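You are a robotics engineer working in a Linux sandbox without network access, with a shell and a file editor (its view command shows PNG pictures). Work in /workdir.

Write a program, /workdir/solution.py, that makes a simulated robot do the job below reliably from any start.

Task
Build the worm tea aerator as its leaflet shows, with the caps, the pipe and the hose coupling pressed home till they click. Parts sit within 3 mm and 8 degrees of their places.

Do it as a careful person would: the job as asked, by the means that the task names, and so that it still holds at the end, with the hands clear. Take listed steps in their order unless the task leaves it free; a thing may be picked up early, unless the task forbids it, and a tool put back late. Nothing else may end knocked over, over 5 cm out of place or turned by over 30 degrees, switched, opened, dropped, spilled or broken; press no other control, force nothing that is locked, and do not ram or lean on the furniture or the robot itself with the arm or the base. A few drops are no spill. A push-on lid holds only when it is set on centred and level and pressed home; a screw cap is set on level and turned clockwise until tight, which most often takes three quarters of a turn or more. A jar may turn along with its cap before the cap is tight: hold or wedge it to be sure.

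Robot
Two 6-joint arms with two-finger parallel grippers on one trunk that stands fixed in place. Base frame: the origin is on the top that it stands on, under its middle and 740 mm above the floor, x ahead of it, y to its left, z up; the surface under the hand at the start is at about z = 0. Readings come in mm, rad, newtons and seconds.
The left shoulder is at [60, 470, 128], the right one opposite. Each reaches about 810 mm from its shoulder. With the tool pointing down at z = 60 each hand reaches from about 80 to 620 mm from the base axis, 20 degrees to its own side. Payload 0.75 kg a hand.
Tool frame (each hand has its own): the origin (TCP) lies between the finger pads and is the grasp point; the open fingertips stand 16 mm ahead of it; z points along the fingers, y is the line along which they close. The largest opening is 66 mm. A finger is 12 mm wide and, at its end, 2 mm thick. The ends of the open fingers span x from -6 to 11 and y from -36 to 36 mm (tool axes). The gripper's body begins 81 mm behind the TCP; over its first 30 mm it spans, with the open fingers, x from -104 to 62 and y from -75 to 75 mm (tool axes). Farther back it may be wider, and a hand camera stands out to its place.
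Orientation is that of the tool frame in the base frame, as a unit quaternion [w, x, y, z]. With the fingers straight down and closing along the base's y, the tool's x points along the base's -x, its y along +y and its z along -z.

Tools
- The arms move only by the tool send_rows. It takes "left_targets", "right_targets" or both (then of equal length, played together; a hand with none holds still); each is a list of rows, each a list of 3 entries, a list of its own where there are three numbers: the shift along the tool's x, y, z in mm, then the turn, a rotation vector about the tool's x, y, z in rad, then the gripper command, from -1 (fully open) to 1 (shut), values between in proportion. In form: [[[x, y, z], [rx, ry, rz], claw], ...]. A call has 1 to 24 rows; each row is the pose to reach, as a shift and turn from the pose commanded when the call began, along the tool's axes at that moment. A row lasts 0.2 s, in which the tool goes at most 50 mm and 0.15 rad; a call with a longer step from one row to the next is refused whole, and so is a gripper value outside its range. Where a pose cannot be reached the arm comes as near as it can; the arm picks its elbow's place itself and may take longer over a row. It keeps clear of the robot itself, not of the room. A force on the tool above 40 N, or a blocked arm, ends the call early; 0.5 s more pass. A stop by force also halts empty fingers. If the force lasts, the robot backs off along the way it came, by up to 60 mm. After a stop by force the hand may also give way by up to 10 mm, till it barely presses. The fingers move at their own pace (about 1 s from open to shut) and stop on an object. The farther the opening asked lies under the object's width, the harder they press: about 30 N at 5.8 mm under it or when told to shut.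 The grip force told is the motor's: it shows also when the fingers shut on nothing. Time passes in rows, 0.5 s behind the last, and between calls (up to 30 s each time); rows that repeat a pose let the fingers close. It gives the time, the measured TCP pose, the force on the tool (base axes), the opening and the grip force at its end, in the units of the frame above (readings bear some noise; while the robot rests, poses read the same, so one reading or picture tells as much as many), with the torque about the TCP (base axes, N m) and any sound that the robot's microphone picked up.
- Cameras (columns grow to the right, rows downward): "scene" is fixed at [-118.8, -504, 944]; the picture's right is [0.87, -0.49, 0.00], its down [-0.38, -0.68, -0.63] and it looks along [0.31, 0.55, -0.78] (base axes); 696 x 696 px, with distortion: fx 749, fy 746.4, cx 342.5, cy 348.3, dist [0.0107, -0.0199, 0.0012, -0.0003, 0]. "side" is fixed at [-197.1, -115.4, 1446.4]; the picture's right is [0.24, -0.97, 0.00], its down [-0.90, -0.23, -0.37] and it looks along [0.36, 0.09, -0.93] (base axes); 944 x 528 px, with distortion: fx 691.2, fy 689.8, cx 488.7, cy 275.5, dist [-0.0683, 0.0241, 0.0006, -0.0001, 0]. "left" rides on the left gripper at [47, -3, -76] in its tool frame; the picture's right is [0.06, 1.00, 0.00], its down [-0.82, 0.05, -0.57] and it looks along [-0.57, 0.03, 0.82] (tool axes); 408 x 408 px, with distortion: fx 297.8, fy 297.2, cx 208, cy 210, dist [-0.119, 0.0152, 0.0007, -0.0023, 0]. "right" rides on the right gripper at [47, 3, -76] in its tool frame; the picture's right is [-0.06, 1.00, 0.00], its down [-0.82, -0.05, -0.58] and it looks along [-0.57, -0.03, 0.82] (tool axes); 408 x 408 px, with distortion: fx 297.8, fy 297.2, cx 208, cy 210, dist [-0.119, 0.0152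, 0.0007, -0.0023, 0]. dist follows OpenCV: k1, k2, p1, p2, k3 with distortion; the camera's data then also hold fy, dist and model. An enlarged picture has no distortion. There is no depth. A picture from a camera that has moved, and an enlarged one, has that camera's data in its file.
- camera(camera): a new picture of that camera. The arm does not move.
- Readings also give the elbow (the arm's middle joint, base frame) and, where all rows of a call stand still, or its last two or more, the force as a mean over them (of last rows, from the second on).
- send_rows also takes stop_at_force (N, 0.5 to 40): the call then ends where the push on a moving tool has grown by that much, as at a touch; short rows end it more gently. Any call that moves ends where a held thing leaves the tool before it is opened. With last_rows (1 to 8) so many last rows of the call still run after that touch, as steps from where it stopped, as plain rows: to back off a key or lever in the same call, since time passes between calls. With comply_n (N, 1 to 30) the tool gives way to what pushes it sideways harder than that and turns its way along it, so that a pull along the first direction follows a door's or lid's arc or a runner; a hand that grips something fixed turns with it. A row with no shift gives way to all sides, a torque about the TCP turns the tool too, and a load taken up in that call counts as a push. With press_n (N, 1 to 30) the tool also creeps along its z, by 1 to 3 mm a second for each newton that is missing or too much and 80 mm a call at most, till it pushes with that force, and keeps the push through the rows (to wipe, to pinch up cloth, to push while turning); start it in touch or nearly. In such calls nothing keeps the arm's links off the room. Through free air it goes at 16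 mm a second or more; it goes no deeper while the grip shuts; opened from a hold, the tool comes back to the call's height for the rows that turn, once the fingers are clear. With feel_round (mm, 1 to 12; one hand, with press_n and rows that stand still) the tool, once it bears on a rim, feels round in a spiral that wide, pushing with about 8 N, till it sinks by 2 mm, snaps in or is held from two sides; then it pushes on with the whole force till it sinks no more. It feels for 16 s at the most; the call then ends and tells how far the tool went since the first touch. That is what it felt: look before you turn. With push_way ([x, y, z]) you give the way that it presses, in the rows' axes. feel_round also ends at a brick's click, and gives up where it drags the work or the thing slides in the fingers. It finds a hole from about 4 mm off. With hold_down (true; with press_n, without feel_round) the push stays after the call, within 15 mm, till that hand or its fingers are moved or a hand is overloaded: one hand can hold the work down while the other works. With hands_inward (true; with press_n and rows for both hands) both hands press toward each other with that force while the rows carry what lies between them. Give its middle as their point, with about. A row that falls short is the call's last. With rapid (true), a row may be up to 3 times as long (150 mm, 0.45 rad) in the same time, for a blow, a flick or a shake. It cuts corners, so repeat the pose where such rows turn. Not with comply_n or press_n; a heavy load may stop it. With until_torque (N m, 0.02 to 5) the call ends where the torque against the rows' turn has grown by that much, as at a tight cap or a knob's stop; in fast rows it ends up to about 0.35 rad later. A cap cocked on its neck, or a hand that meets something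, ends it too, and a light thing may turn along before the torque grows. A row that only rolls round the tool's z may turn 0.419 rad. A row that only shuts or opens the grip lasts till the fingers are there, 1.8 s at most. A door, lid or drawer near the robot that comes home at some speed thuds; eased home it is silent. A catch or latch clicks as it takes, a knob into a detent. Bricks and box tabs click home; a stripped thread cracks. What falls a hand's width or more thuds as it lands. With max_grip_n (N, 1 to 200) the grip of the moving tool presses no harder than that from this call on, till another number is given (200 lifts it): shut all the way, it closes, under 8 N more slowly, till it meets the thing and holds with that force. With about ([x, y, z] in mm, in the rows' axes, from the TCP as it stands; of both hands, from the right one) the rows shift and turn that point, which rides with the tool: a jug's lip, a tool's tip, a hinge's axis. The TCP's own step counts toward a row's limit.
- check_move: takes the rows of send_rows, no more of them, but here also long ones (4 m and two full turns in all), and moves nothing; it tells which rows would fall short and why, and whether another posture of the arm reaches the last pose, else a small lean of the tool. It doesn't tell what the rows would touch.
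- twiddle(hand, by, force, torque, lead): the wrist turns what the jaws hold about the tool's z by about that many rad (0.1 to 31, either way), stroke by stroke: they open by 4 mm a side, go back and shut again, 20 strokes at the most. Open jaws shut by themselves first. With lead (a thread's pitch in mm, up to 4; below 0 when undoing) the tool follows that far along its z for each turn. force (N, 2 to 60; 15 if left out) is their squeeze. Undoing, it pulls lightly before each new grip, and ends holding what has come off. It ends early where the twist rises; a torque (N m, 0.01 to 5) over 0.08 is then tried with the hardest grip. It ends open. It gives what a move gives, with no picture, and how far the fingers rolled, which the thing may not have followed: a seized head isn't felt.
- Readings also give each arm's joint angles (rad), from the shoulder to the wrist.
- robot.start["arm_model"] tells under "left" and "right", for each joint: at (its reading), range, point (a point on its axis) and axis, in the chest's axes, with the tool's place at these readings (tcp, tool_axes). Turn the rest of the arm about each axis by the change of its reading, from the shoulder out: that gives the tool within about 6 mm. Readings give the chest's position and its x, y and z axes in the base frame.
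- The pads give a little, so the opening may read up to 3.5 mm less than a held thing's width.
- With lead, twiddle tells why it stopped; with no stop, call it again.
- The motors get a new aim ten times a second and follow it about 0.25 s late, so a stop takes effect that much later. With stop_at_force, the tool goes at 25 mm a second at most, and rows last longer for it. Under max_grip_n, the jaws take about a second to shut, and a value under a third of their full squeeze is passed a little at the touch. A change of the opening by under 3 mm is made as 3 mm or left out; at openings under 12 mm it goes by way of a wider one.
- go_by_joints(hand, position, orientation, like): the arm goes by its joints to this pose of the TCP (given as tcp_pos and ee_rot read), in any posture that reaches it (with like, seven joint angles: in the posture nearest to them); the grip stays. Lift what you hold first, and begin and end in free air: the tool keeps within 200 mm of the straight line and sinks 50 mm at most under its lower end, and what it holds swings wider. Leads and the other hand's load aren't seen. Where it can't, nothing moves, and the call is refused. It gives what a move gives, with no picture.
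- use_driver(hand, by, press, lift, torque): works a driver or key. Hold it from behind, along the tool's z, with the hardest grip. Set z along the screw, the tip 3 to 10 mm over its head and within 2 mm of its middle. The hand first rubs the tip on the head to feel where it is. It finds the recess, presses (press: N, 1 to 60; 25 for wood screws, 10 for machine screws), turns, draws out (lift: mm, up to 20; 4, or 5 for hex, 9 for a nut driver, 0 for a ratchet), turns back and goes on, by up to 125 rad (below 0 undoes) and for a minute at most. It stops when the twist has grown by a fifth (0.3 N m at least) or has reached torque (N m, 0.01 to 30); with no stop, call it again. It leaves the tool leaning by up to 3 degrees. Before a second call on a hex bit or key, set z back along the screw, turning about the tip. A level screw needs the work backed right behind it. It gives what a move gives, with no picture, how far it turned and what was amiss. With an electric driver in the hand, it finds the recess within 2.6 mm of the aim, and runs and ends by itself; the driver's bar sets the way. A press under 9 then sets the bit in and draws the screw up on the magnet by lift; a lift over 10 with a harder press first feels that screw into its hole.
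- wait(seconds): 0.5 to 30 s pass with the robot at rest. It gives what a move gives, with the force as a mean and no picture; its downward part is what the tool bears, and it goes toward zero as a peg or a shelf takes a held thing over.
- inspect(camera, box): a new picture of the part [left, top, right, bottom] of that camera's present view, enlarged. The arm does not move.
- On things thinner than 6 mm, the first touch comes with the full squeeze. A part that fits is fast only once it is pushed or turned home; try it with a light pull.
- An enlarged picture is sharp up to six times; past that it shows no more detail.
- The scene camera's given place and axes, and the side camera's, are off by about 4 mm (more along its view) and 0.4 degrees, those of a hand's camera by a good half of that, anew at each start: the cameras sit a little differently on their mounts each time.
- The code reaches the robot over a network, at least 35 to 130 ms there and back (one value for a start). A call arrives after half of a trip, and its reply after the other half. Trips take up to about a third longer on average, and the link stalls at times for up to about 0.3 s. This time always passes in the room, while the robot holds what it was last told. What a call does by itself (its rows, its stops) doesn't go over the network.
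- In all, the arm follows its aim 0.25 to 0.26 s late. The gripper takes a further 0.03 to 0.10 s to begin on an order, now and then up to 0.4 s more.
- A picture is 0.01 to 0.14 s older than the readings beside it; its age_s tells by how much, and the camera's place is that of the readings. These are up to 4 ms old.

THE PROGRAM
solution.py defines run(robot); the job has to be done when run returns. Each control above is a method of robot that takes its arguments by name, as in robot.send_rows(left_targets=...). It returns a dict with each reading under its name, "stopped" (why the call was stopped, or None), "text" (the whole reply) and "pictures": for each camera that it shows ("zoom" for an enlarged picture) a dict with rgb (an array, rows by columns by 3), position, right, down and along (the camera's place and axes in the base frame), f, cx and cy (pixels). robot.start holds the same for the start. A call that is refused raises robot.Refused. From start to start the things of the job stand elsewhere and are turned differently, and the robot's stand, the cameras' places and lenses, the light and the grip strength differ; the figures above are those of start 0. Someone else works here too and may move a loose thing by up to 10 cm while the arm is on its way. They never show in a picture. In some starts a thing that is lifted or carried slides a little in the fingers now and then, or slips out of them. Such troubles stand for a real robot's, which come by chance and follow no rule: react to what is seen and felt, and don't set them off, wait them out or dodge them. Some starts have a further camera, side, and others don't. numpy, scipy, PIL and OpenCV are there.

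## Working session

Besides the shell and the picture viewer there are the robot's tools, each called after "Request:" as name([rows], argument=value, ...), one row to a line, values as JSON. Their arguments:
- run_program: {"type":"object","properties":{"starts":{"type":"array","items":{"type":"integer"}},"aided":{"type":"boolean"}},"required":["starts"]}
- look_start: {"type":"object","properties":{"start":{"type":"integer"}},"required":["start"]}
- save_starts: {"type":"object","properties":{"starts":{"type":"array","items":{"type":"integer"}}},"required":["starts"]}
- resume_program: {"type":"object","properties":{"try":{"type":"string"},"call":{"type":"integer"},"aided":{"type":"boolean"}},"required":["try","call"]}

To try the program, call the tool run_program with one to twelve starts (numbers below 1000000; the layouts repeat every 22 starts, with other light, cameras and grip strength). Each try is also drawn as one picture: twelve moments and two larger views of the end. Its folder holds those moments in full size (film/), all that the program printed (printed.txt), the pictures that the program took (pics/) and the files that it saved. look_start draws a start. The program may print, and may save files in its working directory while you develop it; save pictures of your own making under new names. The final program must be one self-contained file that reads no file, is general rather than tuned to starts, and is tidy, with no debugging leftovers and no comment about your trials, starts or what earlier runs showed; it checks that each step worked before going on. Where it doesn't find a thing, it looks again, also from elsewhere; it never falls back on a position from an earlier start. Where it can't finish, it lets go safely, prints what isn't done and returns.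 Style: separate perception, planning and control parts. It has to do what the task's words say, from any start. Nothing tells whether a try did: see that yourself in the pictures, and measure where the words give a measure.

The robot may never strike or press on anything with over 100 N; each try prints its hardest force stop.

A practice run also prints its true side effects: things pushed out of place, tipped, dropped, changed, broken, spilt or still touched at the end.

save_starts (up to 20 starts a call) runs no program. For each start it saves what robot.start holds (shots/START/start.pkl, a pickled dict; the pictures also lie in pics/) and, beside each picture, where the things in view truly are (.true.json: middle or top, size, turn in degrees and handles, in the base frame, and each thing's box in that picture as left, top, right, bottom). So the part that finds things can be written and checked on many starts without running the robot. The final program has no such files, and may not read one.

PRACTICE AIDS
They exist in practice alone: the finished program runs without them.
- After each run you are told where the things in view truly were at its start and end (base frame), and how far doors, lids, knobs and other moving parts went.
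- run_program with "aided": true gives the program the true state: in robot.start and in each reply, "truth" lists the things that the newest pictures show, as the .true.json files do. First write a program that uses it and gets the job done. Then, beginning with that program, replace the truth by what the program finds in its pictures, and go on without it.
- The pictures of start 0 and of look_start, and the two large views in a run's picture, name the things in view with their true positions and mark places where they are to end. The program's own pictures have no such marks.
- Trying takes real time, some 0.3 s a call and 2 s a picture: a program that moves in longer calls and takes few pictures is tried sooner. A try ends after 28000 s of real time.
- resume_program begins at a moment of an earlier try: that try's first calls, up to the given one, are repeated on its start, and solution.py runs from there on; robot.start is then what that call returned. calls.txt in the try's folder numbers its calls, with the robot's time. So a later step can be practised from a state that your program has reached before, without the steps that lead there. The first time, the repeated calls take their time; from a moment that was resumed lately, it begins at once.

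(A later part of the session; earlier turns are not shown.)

```bash
cd /workdir && ls && wc -l src/*.py solution.py
```

```text
bask.py
bask2.py
bias1.py
body.py
build.py
cal1.py
cal2.py
cal3.py
cal4.py
capfit.py
det.py
dv.py
ed.py
fing.py
lg.py
meas.py
mont.py
pics
plan1.py
plot.py
prof.py
prof2.py
prof3.py
runs
self1.py
self2.py
self3.py
self4.py
shots
solution.py
src
srv.py
srv2.py
srv3.py
srv4.py
srv5.py
srv6.py
st.py
start0
tmp
tr.sh
trace.txt
   188 src/a_geometry.py
   227 src/b_shapes.py
   171 src/c_fit.py
    94 src/d_parts.py
    62 src/devtrace.py
   105 src/e_gripper.py
   270 src/f_arm.py
   102 src/g_calibrate.py
    74 src/h_route.py
   170 src/i_furniture.py
   203 src/j_spot.py
   320 src/k_scene.py
   329 src/l_grasp.py
   315 src/m_hand.py
   300 src/n_job.py
    35 src/o_trouble.py
  2968 solution.py
  5933 total
```

```bash
cd /workdir && cat src/m_hand.py
```

```text
from l_grasp import *  # DEV

# ======================================================================================
# Control: taking parts and putting them on, guided by the hand's camera
# ======================================================================================

CLICK = 'snap'
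MOST_PUSH = 33.0
# Aims in mm along the line of sight, where the camera judges least well. The near side comes first: the arm gives way
# outward at a touch, which draws a part on from there and jams it from beyond.
PROBES = (0, -1.5, -3, 0, 1.5, 3)


class Held:
    """A part in the fingers; `frame` is its pose in the tool frame."""

    def __init__(self, kind, frame):
        self.kind, self.troubles = kind, 0
        self.place(frame)

    def place(self, frame):
        axis = unit(frame[:3, 2])
        self.frame = framed(frame[:3, 3], axis, np.cross(EY, axis))

    @property
    def mouth(self):
        return carry(self.frame, self.kind.mouth)

    def refit(self, view):
        """Measure how the part sits in the fingers, and hide it in the picture. Returns whether it shows."""
        axes, expected = view.tool[:3, :3], view.tool @ self.frame

        def tried(guess, slack):
            belief = (guess, firmness([slack, 0.5, slack], [0.02, 0.04 * slack, 0.02], axes))
            return Fit([view], self.kind.held_shape, guess, (5 * slack, 3.5 * slack, 6, 4, 2.5, 2), belief)

        def rating(fit):
            return basket_score(view, fit) if self.kind is BASKET else fit.even_score
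        fit = tried(expected, 2.0)
        if self.kind is BASKET:
            nearer = unit(np.cross(axes[:, 1], expected[:3, 2]))
            fits = [tried(shifted(expected, nearer * a + expected[:3, 2] * b), 1.4) for a in (-3, 0, 3) for b in (-4, 0, 4)]
            fit = max(fits, key=rating)
        if rating(fit) < 0.6:
            slides = np.arange(0, min(2 * self.kind.half + 1, 45), 4 if self.kind is BASKET else 6)
            for slid, pitch in itertools.product(slides, (0, -0.1, 0.1, -0.25, 0.25, -0.5, 0.5)):
                other = tried(nudged(expected, np.r_[-UP * slid, axes[:, 1] * pitch]), 4.0)
                fit = other if rating(other) > rating(fit) + 0.08 and other.count > 40 else fit
        mark(view, 'held ' + self.kind.name, fit.frame, fit.score, fit.count)  # DEV
        note('   held', fit.score, fit.count, difference(inverse(view.tool) @ fit.frame, self.frame) * [1, 1, 1, 57, 57, 57])  # DEV
        shows = max(fit.score, rating(fit)) > 0.42
        if shows:
            self.place(inverse(view.tool) @ fit.frame)
        view.covered = np.maximum(view.covered, footprint(view, self.kind.shape, view.tool @ self.frame))
        return shows


class Hands:
    """The skills of both arms; one works at a time."""

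    def __init__(self, arms, scene, planner):
        self.arms, self.scene, self.planner = arms, scene, planner
        self.arm, self.held = arms[0], None
        self.threaded = None            # the seat whose post or socket the held part is on

    def use(self, arm):
        """Let this arm work, with the other one out of its way."""
        if arm is not self.arm:
            self.park()
            self.arm = arm

    def park(self):
        if norm(self.arm.tool[:3, 3] - parked(self.arm)[:3, 3]) > 30:
            self.travel(parked(self.arm))

    def travel(self, tool):
        way = self.planner.way(self.arm, tool, self.held)
        self.arm.lag_trim *= 0.5
        self.arm.follow(way, pause=1)

    def look_at(self, point, distance=185.0, spare=25.0, avoid=()):
        self.travel(self.planner.viewpoint(self.arm, point, distance, spare, self.held, avoid))
        view = self.arm.look()
        if self.held:
            self.held.refit(view)
        return view

    def examine(self, part):
        """A close look at a part and what is around it, from a second side if the first leaves doubt."""
        scene, sides = self.scene, []
        for _ in range(2):
            view = self.look_at(part.middle, 150 + 1.5 * part.kind.size, part.kind.size, sides)
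            sides.append(view.tool)
            for board in scene.boards:
                if board.covers(part.middle, 40):
                    board.refit(view)
            seen = scene.observe(view)
            if part in scene.loose and part.kind not in (PIPE, BASKET) and (part not in seen or part.merit < 1.05):
                seen += scene.observe(self.arm.look(part.kind.corners(part.frame, 18)), [part.kind], thorough=True)
                note('   enlarged', part.merit, part.middle, part.axis)  # DEV
            if part in seen or part in scene.loose and scene.follow(view, part):
                return
            if part not in scene.loose:
                break
        scene.forget(part)
        raise Missing(part.kind, part.middle)

    def approach(self, planning):
        """Bring the open fingers before a part, `planning` the grasp anew while it is seen to lie otherwise.

        Returns the plan, or None if there is none, and how far the part lies from where the plan has it."""
        arm = self.arm
        for tries_left in (2, 1, 0):
            plan = planning()
            if not plan:
                return None, None
            part = plan.part
            part.tried_grasps.append(plan.tool)
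            arm.claw = claw_for(plan.opening)
            self.travel(shifted(plan.tool, plan.back * part.kind.stand_off))
            if not self.scene.follow(arm.look(), part):
                raise Trouble(f'the {part.kind.name} has moved')
            shift = part.middle - plan.rest[:3, 3]
            tilt = angle_between(self.scene.resting(part)[:3, 2], plan.rest[:3, 2])
            note('   near look', shift, tilt / DEG, 'lean', plan.lean / DEG)  # DEV
            if norm(shift) < 4 and tilt < 7 * DEG or not tries_left:
                return plan, shift
            part.tried_grasps.pop()

    def take(self, planning):
        """Grasp a part and lift it. Returns whether a grasp could be planned."""
        plan, shift = self.approach(planning)
        if not plan:
            return False
        arm, part = self.arm, plan.part
        tool, pad = shifted(plan.tool, shift), np.array([PAD_MIDDLE, 0, 9.0])
        arm.settle(shifted(tool, plan.back * 14), pad, 1.5)
        arm.line(tool, pace=5.0, free=False)
        for _ in range(2):
            miss = carry(arm.tool, pad) - carry(tool, pad)
            note('   grasp miss', miss)  # DEV
            if norm(miss) > 1.5:
                arm.line(shifted(tool, -np.clip(miss, -1.5, 1.5) * 0.4), pace=5.0, free=False)
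        in_hand = inverse(arm.tool) @ tool @ inverse(plan.grip)
        arm.set_gap(part.kind.width - part.kind.squeeze)
        note('   gap', arm.gap, 'squeeze', arm.squeeze)  # DEV
        if not arm.holds(part.kind.width):
            arm.set_gap(plan.opening)
            arm.line(shifted(tool, plan.back * part.kind.stand_off), free=False)
            raise Trouble(f'the fingers did not close on the {part.kind.name}')
        in_hand[1, 3] = 0.0
        self.held = Held(part.kind, in_hand)
        self.scene.take_away(part)
        arm.line(shifted(tool, lift_of(part.kind, plan.rest)), pace=9.0, free=False)
        return True

    def sight_held(self):
        """A picture in which the held part is measured."""
        view = self.arm.look()
        if not self.arm.holds(self.held.kind.width):
            raise Slip(f'the {self.held.kind.name} has left the fingers')
        if not self.held.refit(view):
            raise Trouble(f'the {self.held.kind.name} does not show clearly in the fingers')
        return view

    def let_go(self):
        if self.threaded:
            self.scene.set_built(self.threaded)
        width, self.held, self.threaded = self.held.kind.width, None, None
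        self.arm.set_gap(width + RELEASE)

    def set_down(self):
        """Put the held part on a bare place of the bench; returns it."""
        arm, held, kind = self.arm, self.held, self.held.kind
        shelving, plan = self.planner.shelving(arm, kind, arm.tool[:3, 3]), None
        for _ in range(2):
            plan = shelving(inverse(held.frame), arm.q if plan else None) or plan
            if not plan:
                raise Trouble(f'no place to set the {kind.name} down')
            self.travel(shifted(plan.tool, UP * plan.above))
            frame = plan.tool @ held.frame
            held.refit(arm.look())
            if angle_between((plan.tool @ held.frame)[:3, 2], frame[:3, 2]) < 4 * DEG:
                break
        frame = plan.tool @ held.frame
        tool = shifted(plan.tool, UP * (kind.depth(frame[:3, 2]) - frame[2, 3]))
        arm.settle(shifted(tool, UP * 9), held.frame[:3, 3], 1.5)
        arm.line(shifted(tool, -UP * 0.7), pace=3.5, free=False)
        part = Part(kind, arm.tool @ held.frame, sharpness=2.0)
        note('   set down', part.middle, part.axis, 'force', arm.force)  # DEV
        self.scene.loose.append(part)
        self.let_go()
        arm.line(shifted(tool, UP * plan.above), free=False)
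        return part

    def lower_and_let_go(self):
        """Put the held part on whatever lies under it."""
        self.arm.feel_down()
        self.let_go()
        self.arm.rise(LIFT)

    def tool_for(self, frame):
        """The tool pose, nearest to the present one, that has the held part at this pose."""
        axes = self.arm.tool[:3, :3]
        axes = swing(axes @ self.held.frame[:3, 2], frame[:3, 2]) @ axes
        return pose(axes, frame[:3, 3] - axes @ self.held.frame[:3, 3])

    def thread(self, seat):
        """Bring the held part over its seat and start it on; returns the tool pose for home and the plan."""
        arm, held, planned = self.arm, self.held, self.held.frame
        plan = self.planner.seating(arm, seat, inverse(planned))
        if not plan:
            raise Trouble(f'no way to put the {seat.kind.name} on')
        note('   seating lean', lean_of(inverse(held.frame)) / DEG, 'drop', plan.drop, 'q', arm.kinematics.posture(plan.tool), 'cost', plan.cost)  # DEV
        self.travel(shifted(plan.tool, UP * (seat.travel + HOVER)))

        def offset():
            """Of the part's mouth from where it first meets its post or socket."""
            return carry(arm.tool, held.mouth) - carry(entry, seat.kind.mouth)
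        for attempt, probe in enumerate(PROBES):
            for look in range(4):
                view = self.sight_held()
                if norm(difference(held.frame, planned) / [9, 9, 9, 0.2, 0.2, 0.2]) > 1:
                    raise Trouble(f'the {seat.kind.name} has slid in the fingers')
                base = self.scene.refit_base(view, doubt=2.0 if look or attempt else 6.0)
                entry = shifted(base @ seat.frame, UP * seat.travel)
                note('   over seat', offset())  # DEV
                if norm(offset()[:2]) < 2.5 + abs(probe) and offset()[2] < 15:
                    break
                arm.settle(shifted(self.tool_for(entry), UP * 8), held.mouth, 1.5, pace=7.0)
            sight = unit(entry[:3, 3] - arm.lens().eye) * [1, 1, 0]
            short = 0.0 if seat.clicks else 0.8 * ramp(norm(sight), 0.6, 0.85)
            aim = shifted(self.tool_for(entry), (probe - short) * unit(sight))
            arm.settle(shifted(aim, UP * 3), held.mouth, 0.75, pace=4.0)
            note('   settled', offset())  # DEV
            arm.line(shifted(aim, -UP * 8), pace=3.0, free=False)
            note('   sunk', offset(), 'force', arm.force, 'sight', unit(carry(arm.tool, held.mouth) - arm.lens().eye))  # DEV
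            if seat.clicks and -4.5 < offset()[2] < -1.5:
                arm.push(arm.straight(shifted(aim, -UP * 7))[-1], held.mouth, [-UP * force for force in (4, 8, 11, 11)])
                note('   pushed', offset(), 'force', arm.force)  # DEV
            elif offset()[2] < -4.5 and not seat.clicks:
                self.sight_held()
                note('   seen', offset())  # DEV
            if offset()[2] < -4.5:
                self.threaded = seat
                return self.tool_for(shifted(entry, offset() * [0.5, 0.5, 0] - UP * seat.travel)), plan
            arm.line(shifted(aim, UP * 12), pace=6.0, free=False)
        raise Trouble(f'the {seat.kind.name} does not go on')

    def press(self, tool, point):
        """Push down on a point of the tool with a growing force until there is a click. Returns whether there was."""
        arm = self.arm
        q = arm.kinematics.posture(tool, margin=0.0, spare=0.5, bent=0.05)
        last = 0
        for most in (8, 14, 20, 25, 30, 34, 38, 42):
            if CLICK in arm.heard or norm(arm.force) > MOST_PUSH:
                break
            arm.push(q, point, [-UP * force for force in np.linspace(last, most, 4)[1:]])
            note('   press', most, carry(arm.tool, point) - carry(tool, point), difference(arm.tool, tool)[3:] / DEG, 'force', arm.force)  # DEV
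            last = most
        arm.push(q, point, [-UP * force for force in np.linspace(last, 0, 4)])
        return CLICK in arm.heard

    def slide_home(self, seat, home, plan):
        """Slide or press the threaded part onto its seat, let go and draw back. One that has stayed on top is kept."""
        arm, held = self.arm, self.held
        goal = carry(home, held.mouth)
        if seat.clicks:
            arm.line(home, pace=3.5, free=False)
            if not self.press(home, held.mouth):
                self.sight_held()
                note('   no click', carry(arm.tool, held.mouth) - goal)  # DEV
                if carry(arm.tool, held.mouth)[2] - goal[2] > seat.travel - 3:
                    self.threaded = None
                    arm.line(shifted(home, UP * plan.above), free=False)
                    raise Trouble(f'the {seat.kind.name} has not gone on')
        else:
            arm.line(shifted(home, UP * (plan.drop + 8)), pace=10.0, free=False)
            arm.line(shifted(home, UP * (plan.drop + 0.7)), pace=4.0, free=False)
        note('   down', plan.drop, carry(arm.tool, held.mouth) - goal, 'force', arm.force)  # DEV
        self.let_go()
        arm.line(shifted(home, UP * plan.above), free=False)

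    def press_from_above(self, seat, height):
        """Bring a part that stands `height` above its seat down with the fingertips."""
        plan = self.planner.thumbing(seat, height, self.arm)
        if not plan:
            raise Trouble(f'no way to press on the {seat.kind.name}')
        note('   thumbing', plan.arm.side, 'lean', math.acos(-plan.tool[2, 2]) / DEG, 'depth', plan.depth, 'cost', plan.cost)  # DEV
        self.use(plan.arm)
        arm, axes, over = self.arm, plan.tool[:3, :3], seat.top - seat.pressed_at[2]
        arm.set_gap(max(seat.gap, 20))
        self.travel(shifted(plan.tool, UP * (HOVER + over)))
        base = self.scene.refit_base(arm.look(), base_shape(self.scene.built, seat, height))
        tool = pose(axes, carry(base, seat.pressed_at + UP * height) - axes @ plan.tip)
        arm.set_gap(seat.gap)
        arm.settle(shifted(tool, UP * (5 + over)), plan.tip, 0.9, pace=6.0)
        arm.line(shifted(tool, -UP * plan.depth), pace=3.0, free=False)
        note('   thumb', carry(arm.tool, plan.tip) - carry(tool, plan.tip), 'force', arm.force)  # DEV
        if seat.clicks:
            self.press(tool, plan.tip)
        arm.line(shifted(tool, UP * (HOVER + over)), free=False)
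        arm.set_gap(max(seat.gap, 40))

    def height_over(self, seat):
        """Look at a seat, from up to three sides: how far its part stands above it, or None if it is not on."""
        scene, sides = self.scene, []
        for raised in (10, 10 + seat.travel / 2, 10 + seat.travel / 2):
            middle = carry(scene.base, seat.frame[:3, 3]) + UP * raised
            view = self.look_at(middle, 185 + raised + seat.kind.half, 25 + raised + seat.kind.half, sides)
            sides.append(view.tool)
            height = scene.height_over(view, seat)
            if height is not None:
                return height
        return None
```

```bash
cd /workdir && cat src/n_job.py && cat src/f_arm.py
```

```text
from m_hand import *  # DEV

# ======================================================================================
# The job
# ======================================================================================

BASE_LOOKOUTS = ((430, -60), (400, -78), (470, -45), (320, -62))                               # reach, degrees outward
SURVEY = ((450, -70), (450, -45), (330, -72), (330, -35), (330, 0), (170, -65), (170, 0))
BASE_VIEWS = ((300, 0, 0, 0.2), (270, 0.7, 5, 0.15), (270, -0.7, 5, 0.15), (230, 0, 25, 0.15), (240, 0, -5, 0.1),
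              (330, 0, 20, 0.15))                                                   # distance, swerve, lean, off axis
SEARCH_SPOTS = [np.array([x, y, 10.0]) for x in (110, 270, 420) for y in (-520, -350, -175, 0, 175, 350, 520)]
PATIENCE = 20                   # troubles at one seat; a vain search of the whole bench counts as seven
MISHAPS = (Trouble, ArithmeticError, LookupError, ValueError, cv2.error)       # a picture may also defy the reckoning


class Survey:
    """The first look at the bench from high above, which also calibrates the arms."""

    def __init__(self, arms, scene):
        self.arms, self.scene = arms, scene

    @staticmethod
    def glide(arm, tool):
        """Go to a pose above everything. Returns whether it is in reach."""
        q = arm.kinematics.posture(tool)
        if q is not None:
            arm.follow([q], pace=45, free=False)
        return q is not None

    @staticmethod
    def look(arm):
        view = arm.look()
        if arm.mount_score < 0.88:
            measure_mount(arm, view)
        return view

    def lookout(self, arm):
        """A picture that shows the base, and the base's fit in it."""
        for reach, degrees in BASE_LOOKOUTS:
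            if self.glide(arm, polar(arm, reach, degrees, 265, -5)):
                view = self.look(arm)
                fit = search_base(view, self.scene.base_shape)
                if fit:
                    return view, fit
        raise Trouble('the base is not in sight')

    def sight_base(self, arm):
        """Find the base and look at it from several sides. Returns the sightings and the first picture."""
        scene, (first, fit) = self.scene, self.lookout(arm)
        middle = fit.frame[:3, 3] + UP * 50
        corners = carry(fit.frame, [1.2 * post + UP * z for post in POSTS for z in (20, POST_TOP)])
        if scene.base is None:
            scene.base = levelled(fit.frame)
        guess = min((fit.frame @ pose(turn_z(k * math.pi / 2)) for k in range(4)),
                    key=lambda frame: norm(difference(frame, scene.base)[3:]))
        sightings = [Sighting(first, fit_base(first, scene.base_shape, guess, reach=3) or fit, whole=True)]
        for distance, swerve, lean, off_axis in BASE_VIEWS:
            tool = viewing_pose(arm, middle, distance, bearing(arm, middle) + swerve, lean * DEG, off_axis)
            lowest = 230 if abs(tool[1, 3] - middle[1]) > 170 else 190
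            if self.glide(arm, shifted(tool, UP * max(lowest - tool[2, 3], 0))):
                view = arm.look(corners)
                found = fit_base(view, scene.base_shape, guess, reach=60)
                if found:
                    sightings.append(Sighting(view, found, whole=True))
        self.glide(arm, polar(arm, *BASE_LOOKOUTS[0], 265, -5))
        return sightings, first

    def run(self):
        scene, sightings, views = self.scene, [], []
        scene.base, scene.loose = None, []
        for arm in self.arms:
            arm.pin()
            if arm.tool[2, 3] < 270:
                arm.follow([arm.kinematics.raised(arm.q, 280 - arm.tool[2, 3])], pace=45, free=False)
        for arm in self.arms:
            self.glide(arm, parked(arm))
        for arm in self.arms:
            found, first = self.sight_base(arm)
            sightings += found
            views.append(first)
            for reach, degrees in SURVEY:
                if self.glide(arm, polar(arm, reach, degrees, 260, -15 if reach < 400 else -8)):
                    views.append(self.look(arm))
            self.glide(arm, parked(arm))
        scene.calibrate(self.arms, sightings)
        misses = [norm(sighting.frame()[:3, 3] - scene.base[:3, 3]) for sighting in sightings]
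        note('misses', np.sort(misses))  # DEV
        if sum(miss < 5 for miss in misses) < max(len(misses) - 2, 7):
            raise Trouble('the views of the base do not agree')
        scene.furnish([view.arm.place_view(view) for view in views])
        for kinds in (SEARCH_ORDER[:1], SEARCH_ORDER[1:]):
            for view in views:
                scene.observe(view, kinds)
        scene.calibrate(self.arms, sightings)
        scene.furnish([view.arm.place_view(view) for view in views])
        scene.loose += [Part(PIPE, frame) for frame in scene.holders()]
        note('survey', ' '.join('%s(%d,%d,%d;%d;%.1f)' % (p.kind.name, *p.middle.round(), round(angle_between(p.axis, UP) / DEG), p.sharpness) for p in scene.loose))  # DEV


class Job:
    """Fills the seats one by one, and copes with what goes wrong."""

    def __init__(self, robot):
        self.arms = [Arm(robot, side) for side in ('left', 'right')]
        self.scene = Scene()
        self.planner = Planner(self.scene, self.arms)
        self.hands = Hands(self.arms, self.scene, self.planner)
        self.search_poses = []
        self.to_do = [seat for seats in STEPS for seat in seats]

    # ---- looking for things

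    def scan(self, point):
        """A wide look at a place, from another side than before; None where there is no way to one."""
        hands = self.hands
        if not hands.held and abs(point[1]) > 90:
            hands.use(self.arms[int(point[1] < 0)])
        if not hands.held:
            hands.arm.claw = claw_for(WIDE_OPEN)
        earlier = [tool for place, tool in self.search_poses if norm(place - point) < 60][-3:]
        try:
            view = hands.look_at(point, 300.0, 60.0, earlier)
        except NoWay:
            return None
        self.search_poses.append((point, view.tool))
        return view

    def search(self, kind, places, looks=None):
        """Look twice at each of some places, then over the whole bench, until a part of this kind shows up."""
        known = self.scene.parts(kind)
        spots = [place * [1, 1, 0] + UP * 10 for place in places] * 2
        spots += sorted(SEARCH_SPOTS, key=lambda spot: norm(spot - places[0]))
        for view in filter(None, map(self.scan, spots[:looks])):
            self.scene.observe(view)
            if kind is PIPE and not self.scene.parts(PIPE):
                self.scene.find_pipe(view)
            note('   searched', [tuple(p.middle.round().astype(int).tolist()) for p in self.scene.parts(kind)])  # DEV
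            if any(part not in known for part in self.scene.parts(kind)):
                return

    def search_base(self):
        shifts = np.array([(0, 0, 60), (0, 0, 60), (0, 80, 60), (0, -80, 60), (-80, 0, 60), (80, 0, 60)])
        return any(map(self.scene.find_base, filter(None, map(self.scan, self.scene.base[:3, 3] + shifts))))

    def clearest(self, kind):
        """As many parts of a kind as are still needed: those seen most clearly, but none that has failed too often."""
        parts = sorted((part for part in self.scene.parts(kind) if part.failures < 5), key=lambda part: -part.sharpness)
        return parts[:sum(seat.kind is kind for seat in self.to_do)]

    def candidates(self, kind):
        """The parts to choose from. If none is left, the search begins with those that may have been misread."""
        if not self.clearest(kind):
            doubtful = [part for part in self.scene.loose if part not in self.clearest(part.kind)]
            for part in doubtful:
                self.scene.forget(part)
            self.search(kind, [part.middle for part in doubtful] + [self.scene.base[:3, 3]])
        if not self.clearest(kind):
            raise Unseen(f'no {kind.name} is to be seen')
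        return self.clearest(kind)

    # ---- building

    def fetch(self, seat):
        """Take a part for the seat. One that lies badly, or one that is in its way, is first set down elsewhere."""
        planner, hands = self.planner, self.hands
        for _ in range(6):
            parts = self.candidates(seat.kind)
            neighbours = [other for other in self.scene.loose if other.kind not in (seat.kind, PIPE) and other.failures < 3
                          and any(norm(other.middle - part.middle) < 60 + other.kind.size for part in parts)]
            direct = planner.direct(parts, seat)
            first = direct or planner.staging(parts) or planner.staging(neighbours)
            part = first.part if first else min(parts, key=lambda part: part.failures)
            part.failures += 1
            note('take', part.kind.name, part.middle, part.axis, *([first.arm.side, 'lean', first.lean / DEG, 'cost', first.cost] if first else ['NO PLAN']), '' if direct else 'staging')  # DEV
            hands.use(first.arm if first else self.arms[int(part.middle[1] < 0)])
            hands.examine(part)
            if part in parts and hands.take(lambda: planner.direct([part], seat, hands.arm)):
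                return
            if first and not direct and hands.take(lambda: planner.staging([part], hands.arm)):
                hands.set_down().failures = part.failures
        raise Trouble(f'no {seat.kind.name} can be taken')

    def get_clear(self, trouble):
        """After a trouble, free the hand from what it may touch. Returns the kind and place of a part that it has lost."""
        hands, arm = self.hands, self.hands.arm
        held, seat = hands.held, hands.threaded
        place = held and carry(arm.tool, held.frame[:3, 3])
        lost = held and (isinstance(trouble, Slip) or not arm.holds(held.kind.width))
        if lost or seat:
            hands.let_go()
        hemmed_in = isinstance(trouble, NoWay) and arm.tool[2, 3] < 220
        if lost or seat or hemmed_in or isinstance(trouble, Bump):
            arm.rise(seat.travel + HOVER if seat else LIFT)
        return (held.kind, [place]) if lost and not seat else None

    def recover(self, trouble, seat):
        """Get the hand clear after a trouble, and look at what may have changed."""
        lost = self.get_clear(trouble)
        if isinstance(trouble, (Lost, Bump)) and not self.search_base() and self.hands.held:
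            self.hands.set_down()                       # it blocks the view
            self.search_base()
        held = self.hands.held
        if lost and lost[0] is seat.kind and norm((lost[1][0] - carry(self.scene.base, seat.frame[:3, 3]))[:2]) < 15:
            self.scene.set_built(seat)                  # it may have fallen into place
        elif lost:
            self.search(*lost, looks=5)
        elif isinstance(trouble, Missing):
            self.search(trouble.kind, [trouble.place], looks=3)
        elif held and not isinstance(trouble, Lost):
            held.troubles += 1
            if held.troubles >= (4 if held.kind is PIPE else 2):
                self.hands.set_down()

    def fill(self, seat):
        """Fill a seat, trying again after troubles. Returns whether its part is home."""
        scene, hands = self.scene, self.hands
        trouble, presses, patience = None, 0, PATIENCE
        for arm in self.arms:
            arm.heard = ''
        while patience > 0:
            try:
                if trouble:
                    last, trouble = trouble, None
                    self.recover(last, seat)
                if hands.held and hands.held.kind is not seat.kind:
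                    hands.set_down()
                if seat not in scene.built:
                    if not hands.held:
                        self.fetch(seat)
                    hands.slide_home(seat, *hands.thread(seat))
                height = hands.height_over(seat)
                clicked = any(CLICK in arm.heard for arm in self.arms)
                note('done', seat.kind.name, clicked, height)  # DEV
                if height is None and not (clicked and seat.clicks):
                    scene.set_built(seat, False)
                    raise Missing(seat.kind, carry(scene.base, seat.frame[:3, 3]))
                home = clicked if seat.clicks else height < 3
                if home or presses == 4:
                    return home
                hands.press_from_above(seat, height)
                presses += 1
            except MISHAPS as caught:
                note_trouble(caught)  # DEV
                trouble = caught
                patience -= 7 if isinstance(trouble, Unseen) else 1
        raise trouble

    def survey(self):
        """Survey the bench, anew if the views do not make sense."""
        for tries_left in (2, 1, 0):
            try:
                return Survey(self.arms, self.scene).run()
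            except MISHAPS:
                note_trouble(sys.exc_info()[1])  # DEV
                self.scene.base = None
                if not tries_left:
                    raise

    def build(self):
        """Fill the seats in the leaflet's order, as long as each part at least goes on."""
        shoulder = self.arms[0].kinematics.shoulder
        for seats in STEPS:
            if STEPS.index(seats) not in MINE.get('steps', range(8)): continue  # DEV
            for seat in sorted(seats, key=lambda seat: -norm(carry(self.scene.base, seat.frame[:3, 3]) - shoulder)):
                if len(self.scene.built) < MINE.get('built', 0): self.scene.set_built(seat)  # DEV
                if self.fill(seat):
                    self.to_do.remove(seat)

    def withdraw(self, trouble):
        """Put down what the hand still holds, and take it away from the work."""
        hands = self.hands
        for tries_left in (3, 2, 1, 0) if self.scene.base is not None else ():
            try:
                if trouble:
                    self.get_clear(trouble)
                if hands.held and tries_left:
                    hands.set_down()
                elif hands.held:
                    hands.lower_and_let_go()
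                return hands.park()
            except MISHAPS as caught:
                note_trouble(caught)  # DEV
                trouble = caught


def run(robot):
    dev_prepare(robot)  # DEV
    job, trouble = Job(robot), None
    dev_start(job)  # DEV
    try:
        job.survey()
        job.build()
    except Exception as caught:         # whatever it is, the hand has to let go and get clear
        note_trouble(caught)  # DEV
        trouble = caught
        print(f'Stopped: {trouble}.')
    job.withdraw(trouble)
    left = ', '.join(seat.kind.name for seat in job.to_do)
    print(f'Not in place or not clicked home: {left}.' if left else 'The aerator is built.')
    dev_end(job)  # DEV
from e_gripper import *  # DEV
from o_trouble import *  # DEV
from devtrace import *  # DEV

# ======================================================================================
# Control: one arm
# ======================================================================================

WRIST_FLEX = 0.5 * DEG                                          # for each N m
STIFFNESS = np.array([60.0, 240.0, 310.0, 15.0, 100.0, 15.0])    # of the joints' servos, N m a radian


def claw_for(gap):
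    return float(np.clip(1 - 2 * gap / WIDE_OPEN, -1, 1))


class Arm:
    """One arm: its readings corrected by calibration, moves that allow for joint friction, and its camera."""

    def __init__(self, robot, side):
        self.robot, self.side = robot, side
        self.kinematics = Kinematics(robot.start['arm_model'][side], np.array(robot.start['chest position']))
        self.errors = np.zeros(9)            # joint zero offsets, then the flex of shoulder, elbow and wrist
        self.told_mounts, self.greys = [], []
        self.mount_error, self.mount_score = np.eye(4), 0.6
        self.lag_trim = np.zeros((2, 6))
        self.claw = -1.0
        self.take(robot.start)
        self.commanded = self.read_tool
        self.spare_view = View(robot.start['pictures'][side])
        self.note_mount(self.spare_view)
        self.heard = ''

    # ---- state

    def take(self, reply):
        w, x, y, z = reply[self.side + '_ee_rot']
        self.read_tool = pose(Rotation.from_quat([x, y, z, w]).as_matrix(), reply[self.side + '_tcp_pos'])
        self.joint_readings = [float(angle) for angle in reply[self.side + '_joint angles']]
        self.read_q = self.angles_of(self.read_tool, self.kinematics.from_readings(self.joint_readings))
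        self.gap = reply[self.side + '_finger_gap']
        self.squeeze = abs(reply[self.side + '_gripper_force'])
        self.force = np.array(reply[self.side + '_wrist_force'])

    def angles_of(self, tool, q):
        """Joint angles near q that give this tool pose."""
        scale = np.array([1, 1, 1, 100, 100, 100])
        for _ in range(2):
            now, points, axes = self.kinematics.chain(q)
            slopes = np.c_[np.cross(axes, now[:3, 3] - points), axes].T * scale[:, None]
            q = q + np.linalg.solve(slopes.T @ slopes + 100 * np.eye(6), slopes.T @ (difference(tool, now) * scale))
        return q

    def loads(self, q):
        """Gravity's torque on each joint in N m, from rough link masses."""
        tool, points, axes = self.kinematics.chain(q)
        centres = np.array([points[1] + 0.7 * (points[2] - points[1]), points[2] + 0.4 * (points[3] - points[2]),
                            points[2] + 0.85 * (points[3] - points[2]), *carry(tool, [(0, 0, -155), (-22, 0, -100)])])
        weights = np.triu(np.ones((6, 5)), -1) * [0.8, 0.8, 0.32, 0.4, 0.6] * 9.81e-3
        return (np.cross(axes, weights @ centres - points * weights.sum(1, keepdims=True)) @ -UP)

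    def correction(self, q, errors=None):
        """True joint angles less read ones."""
        errors = self.errors if errors is None else errors
        flex = np.r_[0, errors[6:8], np.full(3, WRIST_FLEX + errors[8])]
        return errors[:6] + flex * self.loads(q)

    @property
    def q(self):
        return self.read_q + self.correction(self.read_q)

    @property
    def tool(self):
        return self.kinematics.tool(self.q)

    def holds(self, width):
        return abs(self.gap - width + 1) < 3.2 and self.squeeze > 3

    # ---- camera

    def note_mount(self, view):
        self.told_mounts.append(difference(inverse(self.read_tool) @ view.told, np.eye(4)))
        self.told_mount = nudged(np.eye(4), np.median(self.told_mounts, axis=0))

    @property
    def mount(self):
        return self.mount_error @ self.told_mount

    def camera_pose(self, read_q, errors=None):
        return self.kinematics.tool(read_q + self.correction(read_q, errors)) @ self.mount

    def look(self, at=None):
        """A picture from the hand; with `at`, enlarged to hold these points."""
        box = None if at is None else self.zoom_box(at)
        if box is None:
            reply = self.robot.camera(camera=self.side)
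            picture = reply['pictures'][self.side]
            if len(self.greys) < 8:
                self.greys.append(usual_grey(picture['rgb']))
        else:
            reply = self.robot.inspect(camera=self.side, box=box)
            picture = reply['pictures']['zoom']
        view = View(picture, np.median(self.greys, axis=0))
        if len(self.told_mounts) < 25:
            self.note_mount(view)
        view.arm, view.gap = self, self.gap
        view.read_q = self.angles_of(view.told @ inverse(self.told_mount), self.read_q)
        self.place_view(view)
        trace_view(view, reply)  # DEV
        return view

    def place_view(self, view):
        view.frame = self.camera_pose(view.read_q)
        view.tool = view.frame @ inverse(self.mount)
        cover_fingers(view, view.tool, view.gap)
        return view

    def lens(self, tool=None):
        """The camera as it would stand with the tool at this pose."""
        self.spare_view.frame = (self.tool if tool is None else tool) @ self.mount
        return self.spare_view

    def zoom_box(self, points):
        lens = self.lens()
        px = np.clip(lens.pixels(points), 0, [lens.width, lens.height])
        size = max(np.ptp(px, axis=0).max() + 16, lens.width / 6)
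        if size > 0.85 * min(lens.width, lens.height):
            return None
        corner = np.clip((px.min(0) + px.max(0) - size) / 2, 0, [lens.width - size, lens.height - size])
        return [int(c) for c in (*corner, *(corner + size))]

    # ---- motion

    def lags(self, q):
        """How far the command leads each joint while it moves up (first row) or down."""
        load = self.loads(q)
        both = np.array([[0.12, 0.12, -0.07, 0.13, 0.12, 0.2], [-0.12, -0.22, -0.85, -0.15, -0.25, -0.2]])
        both[:, 1] += -0.12 * load[1] + np.array([0.065, -0.065]) * abs(load[1])
        both[:, 2] += np.array([-0.03, -0.12]) * (load[2] - 4.7)
        both[:, 3] -= 0.35 * load[3]
        return both * DEG + self.lag_trim

    def aim(self, q, going):
        """The pose to command for the true joint angles q; `going` is each joint's direction, from -1 to 1."""
        up, down = self.lags(q)
        return self.kinematics.tool(q - self.correction(q) + (up + down) / 2 + going * (up - down) / 2)

    def call(self, name, **arguments):
        try:
            reply = getattr(self.robot, name)(**arguments)
        except self.robot.Refused as refusal:
            raise Trouble(f'{name} refused: {refusal}')
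        self.take(reply)
        self.heard += reply['text']
        trace(self, name, reply)  # DEV
        if 'out of reach' in reply['text']:
            self.commanded = self.read_tool
            raise Bump('the arm fell short')
        if reply['stopped']:
            self.commanded = self.read_tool
            raise (Bump if 'force' in reply['stopped'] or 'block' in reply['stopped'] else Slip)(reply['stopped'])
        return reply

    def targets(self, aims, claw):
        """Commanded poses as the robot's rows."""
        moves = [inverse(self.commanded) @ aim for aim in aims]
        return {self.side + '_targets': [[move[:3, 3].tolist(), turn_vector(move).tolist(), claw] for move in moves]}

    def clears_body(self, postures, gap):
        """Ask the robot whether it would let the hand reach these postures, and a little more, so near its own body."""
        over = self.kinematics.raised(postures[0], 120)
        aims = [self.aim(q, np.zeros(6)) for q in (*np.linspace(self.q, over, 10)[1:], *postures)]
        aims = [shifted(aim, 3 * unit((self.kinematics.shoulder - aim[:3, 3]) * [1, 1, 0])) for aim in aims]
        try:
            reply = self.robot.check_move(**self.targets(aims, claw_for(gap)))
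        except self.robot.Refused:
            return False
        note('   check_move', reply['text'][:110])  # DEV
        short = re.search(r'short: row ([\d, ]+)', reply['text'])
        return not short or int(short[1].split(',')[-1]) <= len(aims) - len(postures)

    def send(self, aims):
        """Play commanded poses as rows, adding rows where a step would be too long."""
        rows, last = [], self.commanded
        for aim in aims:
            step = difference(aim, last)
            count = int(max(norm(step[:3]) / 48, norm(step[3:]) / 0.145)) + 1
            rows += [nudged(last, step * (k + 1) / count) for k in range(count)]
            last = aim
        while rows:
            count = len(rows) if len(rows) <= 24 else min(24, len(rows) - 6)
            self.call('send_rows', **self.targets(rows[:count], self.claw))
            self.commanded, rows = rows[count - 1], rows[count:]
            LOG['calls'][-1]['commanded'] = self.commanded  # DEV

    def pin(self):
        """Command the present pose outright, so that rows count from a known pose again."""
        goal = self.aim(self.q, np.zeros(6))
        x, y, z, w = Rotation.from_matrix(goal[:3, :3]).as_quat().tolist()
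        self.call('go_by_joints', hand=self.side, position=goal[:3, 3].tolist(), orientation=[w, x, y, z],
                  like=self.joint_readings)
        self.commanded = goal

    def rise(self, height):
        """Straight up from wherever a stop has left the hand."""
        self.send([shifted(self.commanded, UP * min(h, height)) for h in np.arange(8, height + 24, 8)])
        self.pin()

    def feel_down(self):
        """Straight down until the hand or its load touches something."""
        aims = [shifted(self.commanded, -UP * depth) for depth in np.linspace(0, self.tool[2, 3], 24)]
        with contextlib.suppress(Bump):
            self.call('send_rows', **self.targets(aims, self.claw), stop_at_force=8)
        self.commanded = self.read_tool

    def follow(self, path, pace=30.0, pause=0, free=True):
        """Pass through true joint angles at `pace` mm a row, then ease the motors into their dead band.

        In `free` air, what each joint then lacks is its lag in this posture, and is allowed for from then on."""
        aims, last, going = [], self.q, np.zeros(6)
        start = last  # DEV
        for q in path:
            step = difference(self.kinematics.tool(q), self.kinematics.tool(last))
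            count = int(max(norm(step[:3]), np.abs(q - last).max() * 330, norm(step[3:]) * 280) / pace) + 1
            going = np.clip(going + (q - last) / (0.04 * DEG), -1, 1)
            aims += [self.aim(last + (q - last) * min((k + 1) / count, 1), going) for k in range(count + pause)]
            last = q
        self.send(aims + aims[-1:] * (3 - pause) + [self.aim(last, going * 0.3)])
        trace_move(self, start, last, going, free)  # DEV
        if free:
            lack = np.clip(last - self.q, -0.5 * DEG, 0.5 * DEG)
            self.lag_trim += 0.4 * lack * np.array([going > 0.9, going < -0.9])
            self.lag_trim = np.clip(self.lag_trim, -0.8 * DEG, 0.8 * DEG)

    def straight(self, tool, spacing=12.0):
        """Joint angles along the straight way to a tool pose."""
        start = self.tool
        step = difference(tool, start)
        count = int(max(norm(step[:3]), 150 * norm(step[3:])) / spacing) + 1
        path = [self.q]
        for k in range(count):
            q = self.kinematics.posture(nudged(start, step * (k + 1) / count), margin=0.02, spare=1.0, bent=0.1)
            if q is None or np.abs(q - path[-1]).max() > 1.0:
                raise Trouble('the straight way leaves the reach')
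            path.append(q)
        return path[1:]

    def line(self, tool, pace=13.0, free=True):
        self.follow(self.straight(tool, min(pace * 0.95, 12.0)), pace, free=free)

    def settle(self, tool, point, tolerance, pace=13.0):
        """Bring a point that rides on the tool to its place: within `tolerance` sideways, thrice that in height."""
        for _ in range(5):
            miss = (carry(self.tool, point) - carry(tool, point)) / [1, 1, 3]
            if norm(miss) < tolerance and norm(difference(self.tool, tool)[3:]) < 0.015:
                return
            self.line(tool, pace)

    def yielding(self, q, point, force):
        """How far the joints give way when the tool's point pushes with a force."""
        tool, points, axes = self.kinematics.chain(q)
        return np.cross(axes, carry(tool, point) - points) @ force / 1000 / STIFFNESS

    def push(self, q, point, forces):
        """Press with one force after another, a row each, at the posture q."""
        self.send([self.aim(q + self.yielding(q, point, force), np.zeros(6)) for force in forces])

    def set_gap(self, gap):
        self.claw = claw_for(gap)
        self.send([self.commanded])
```

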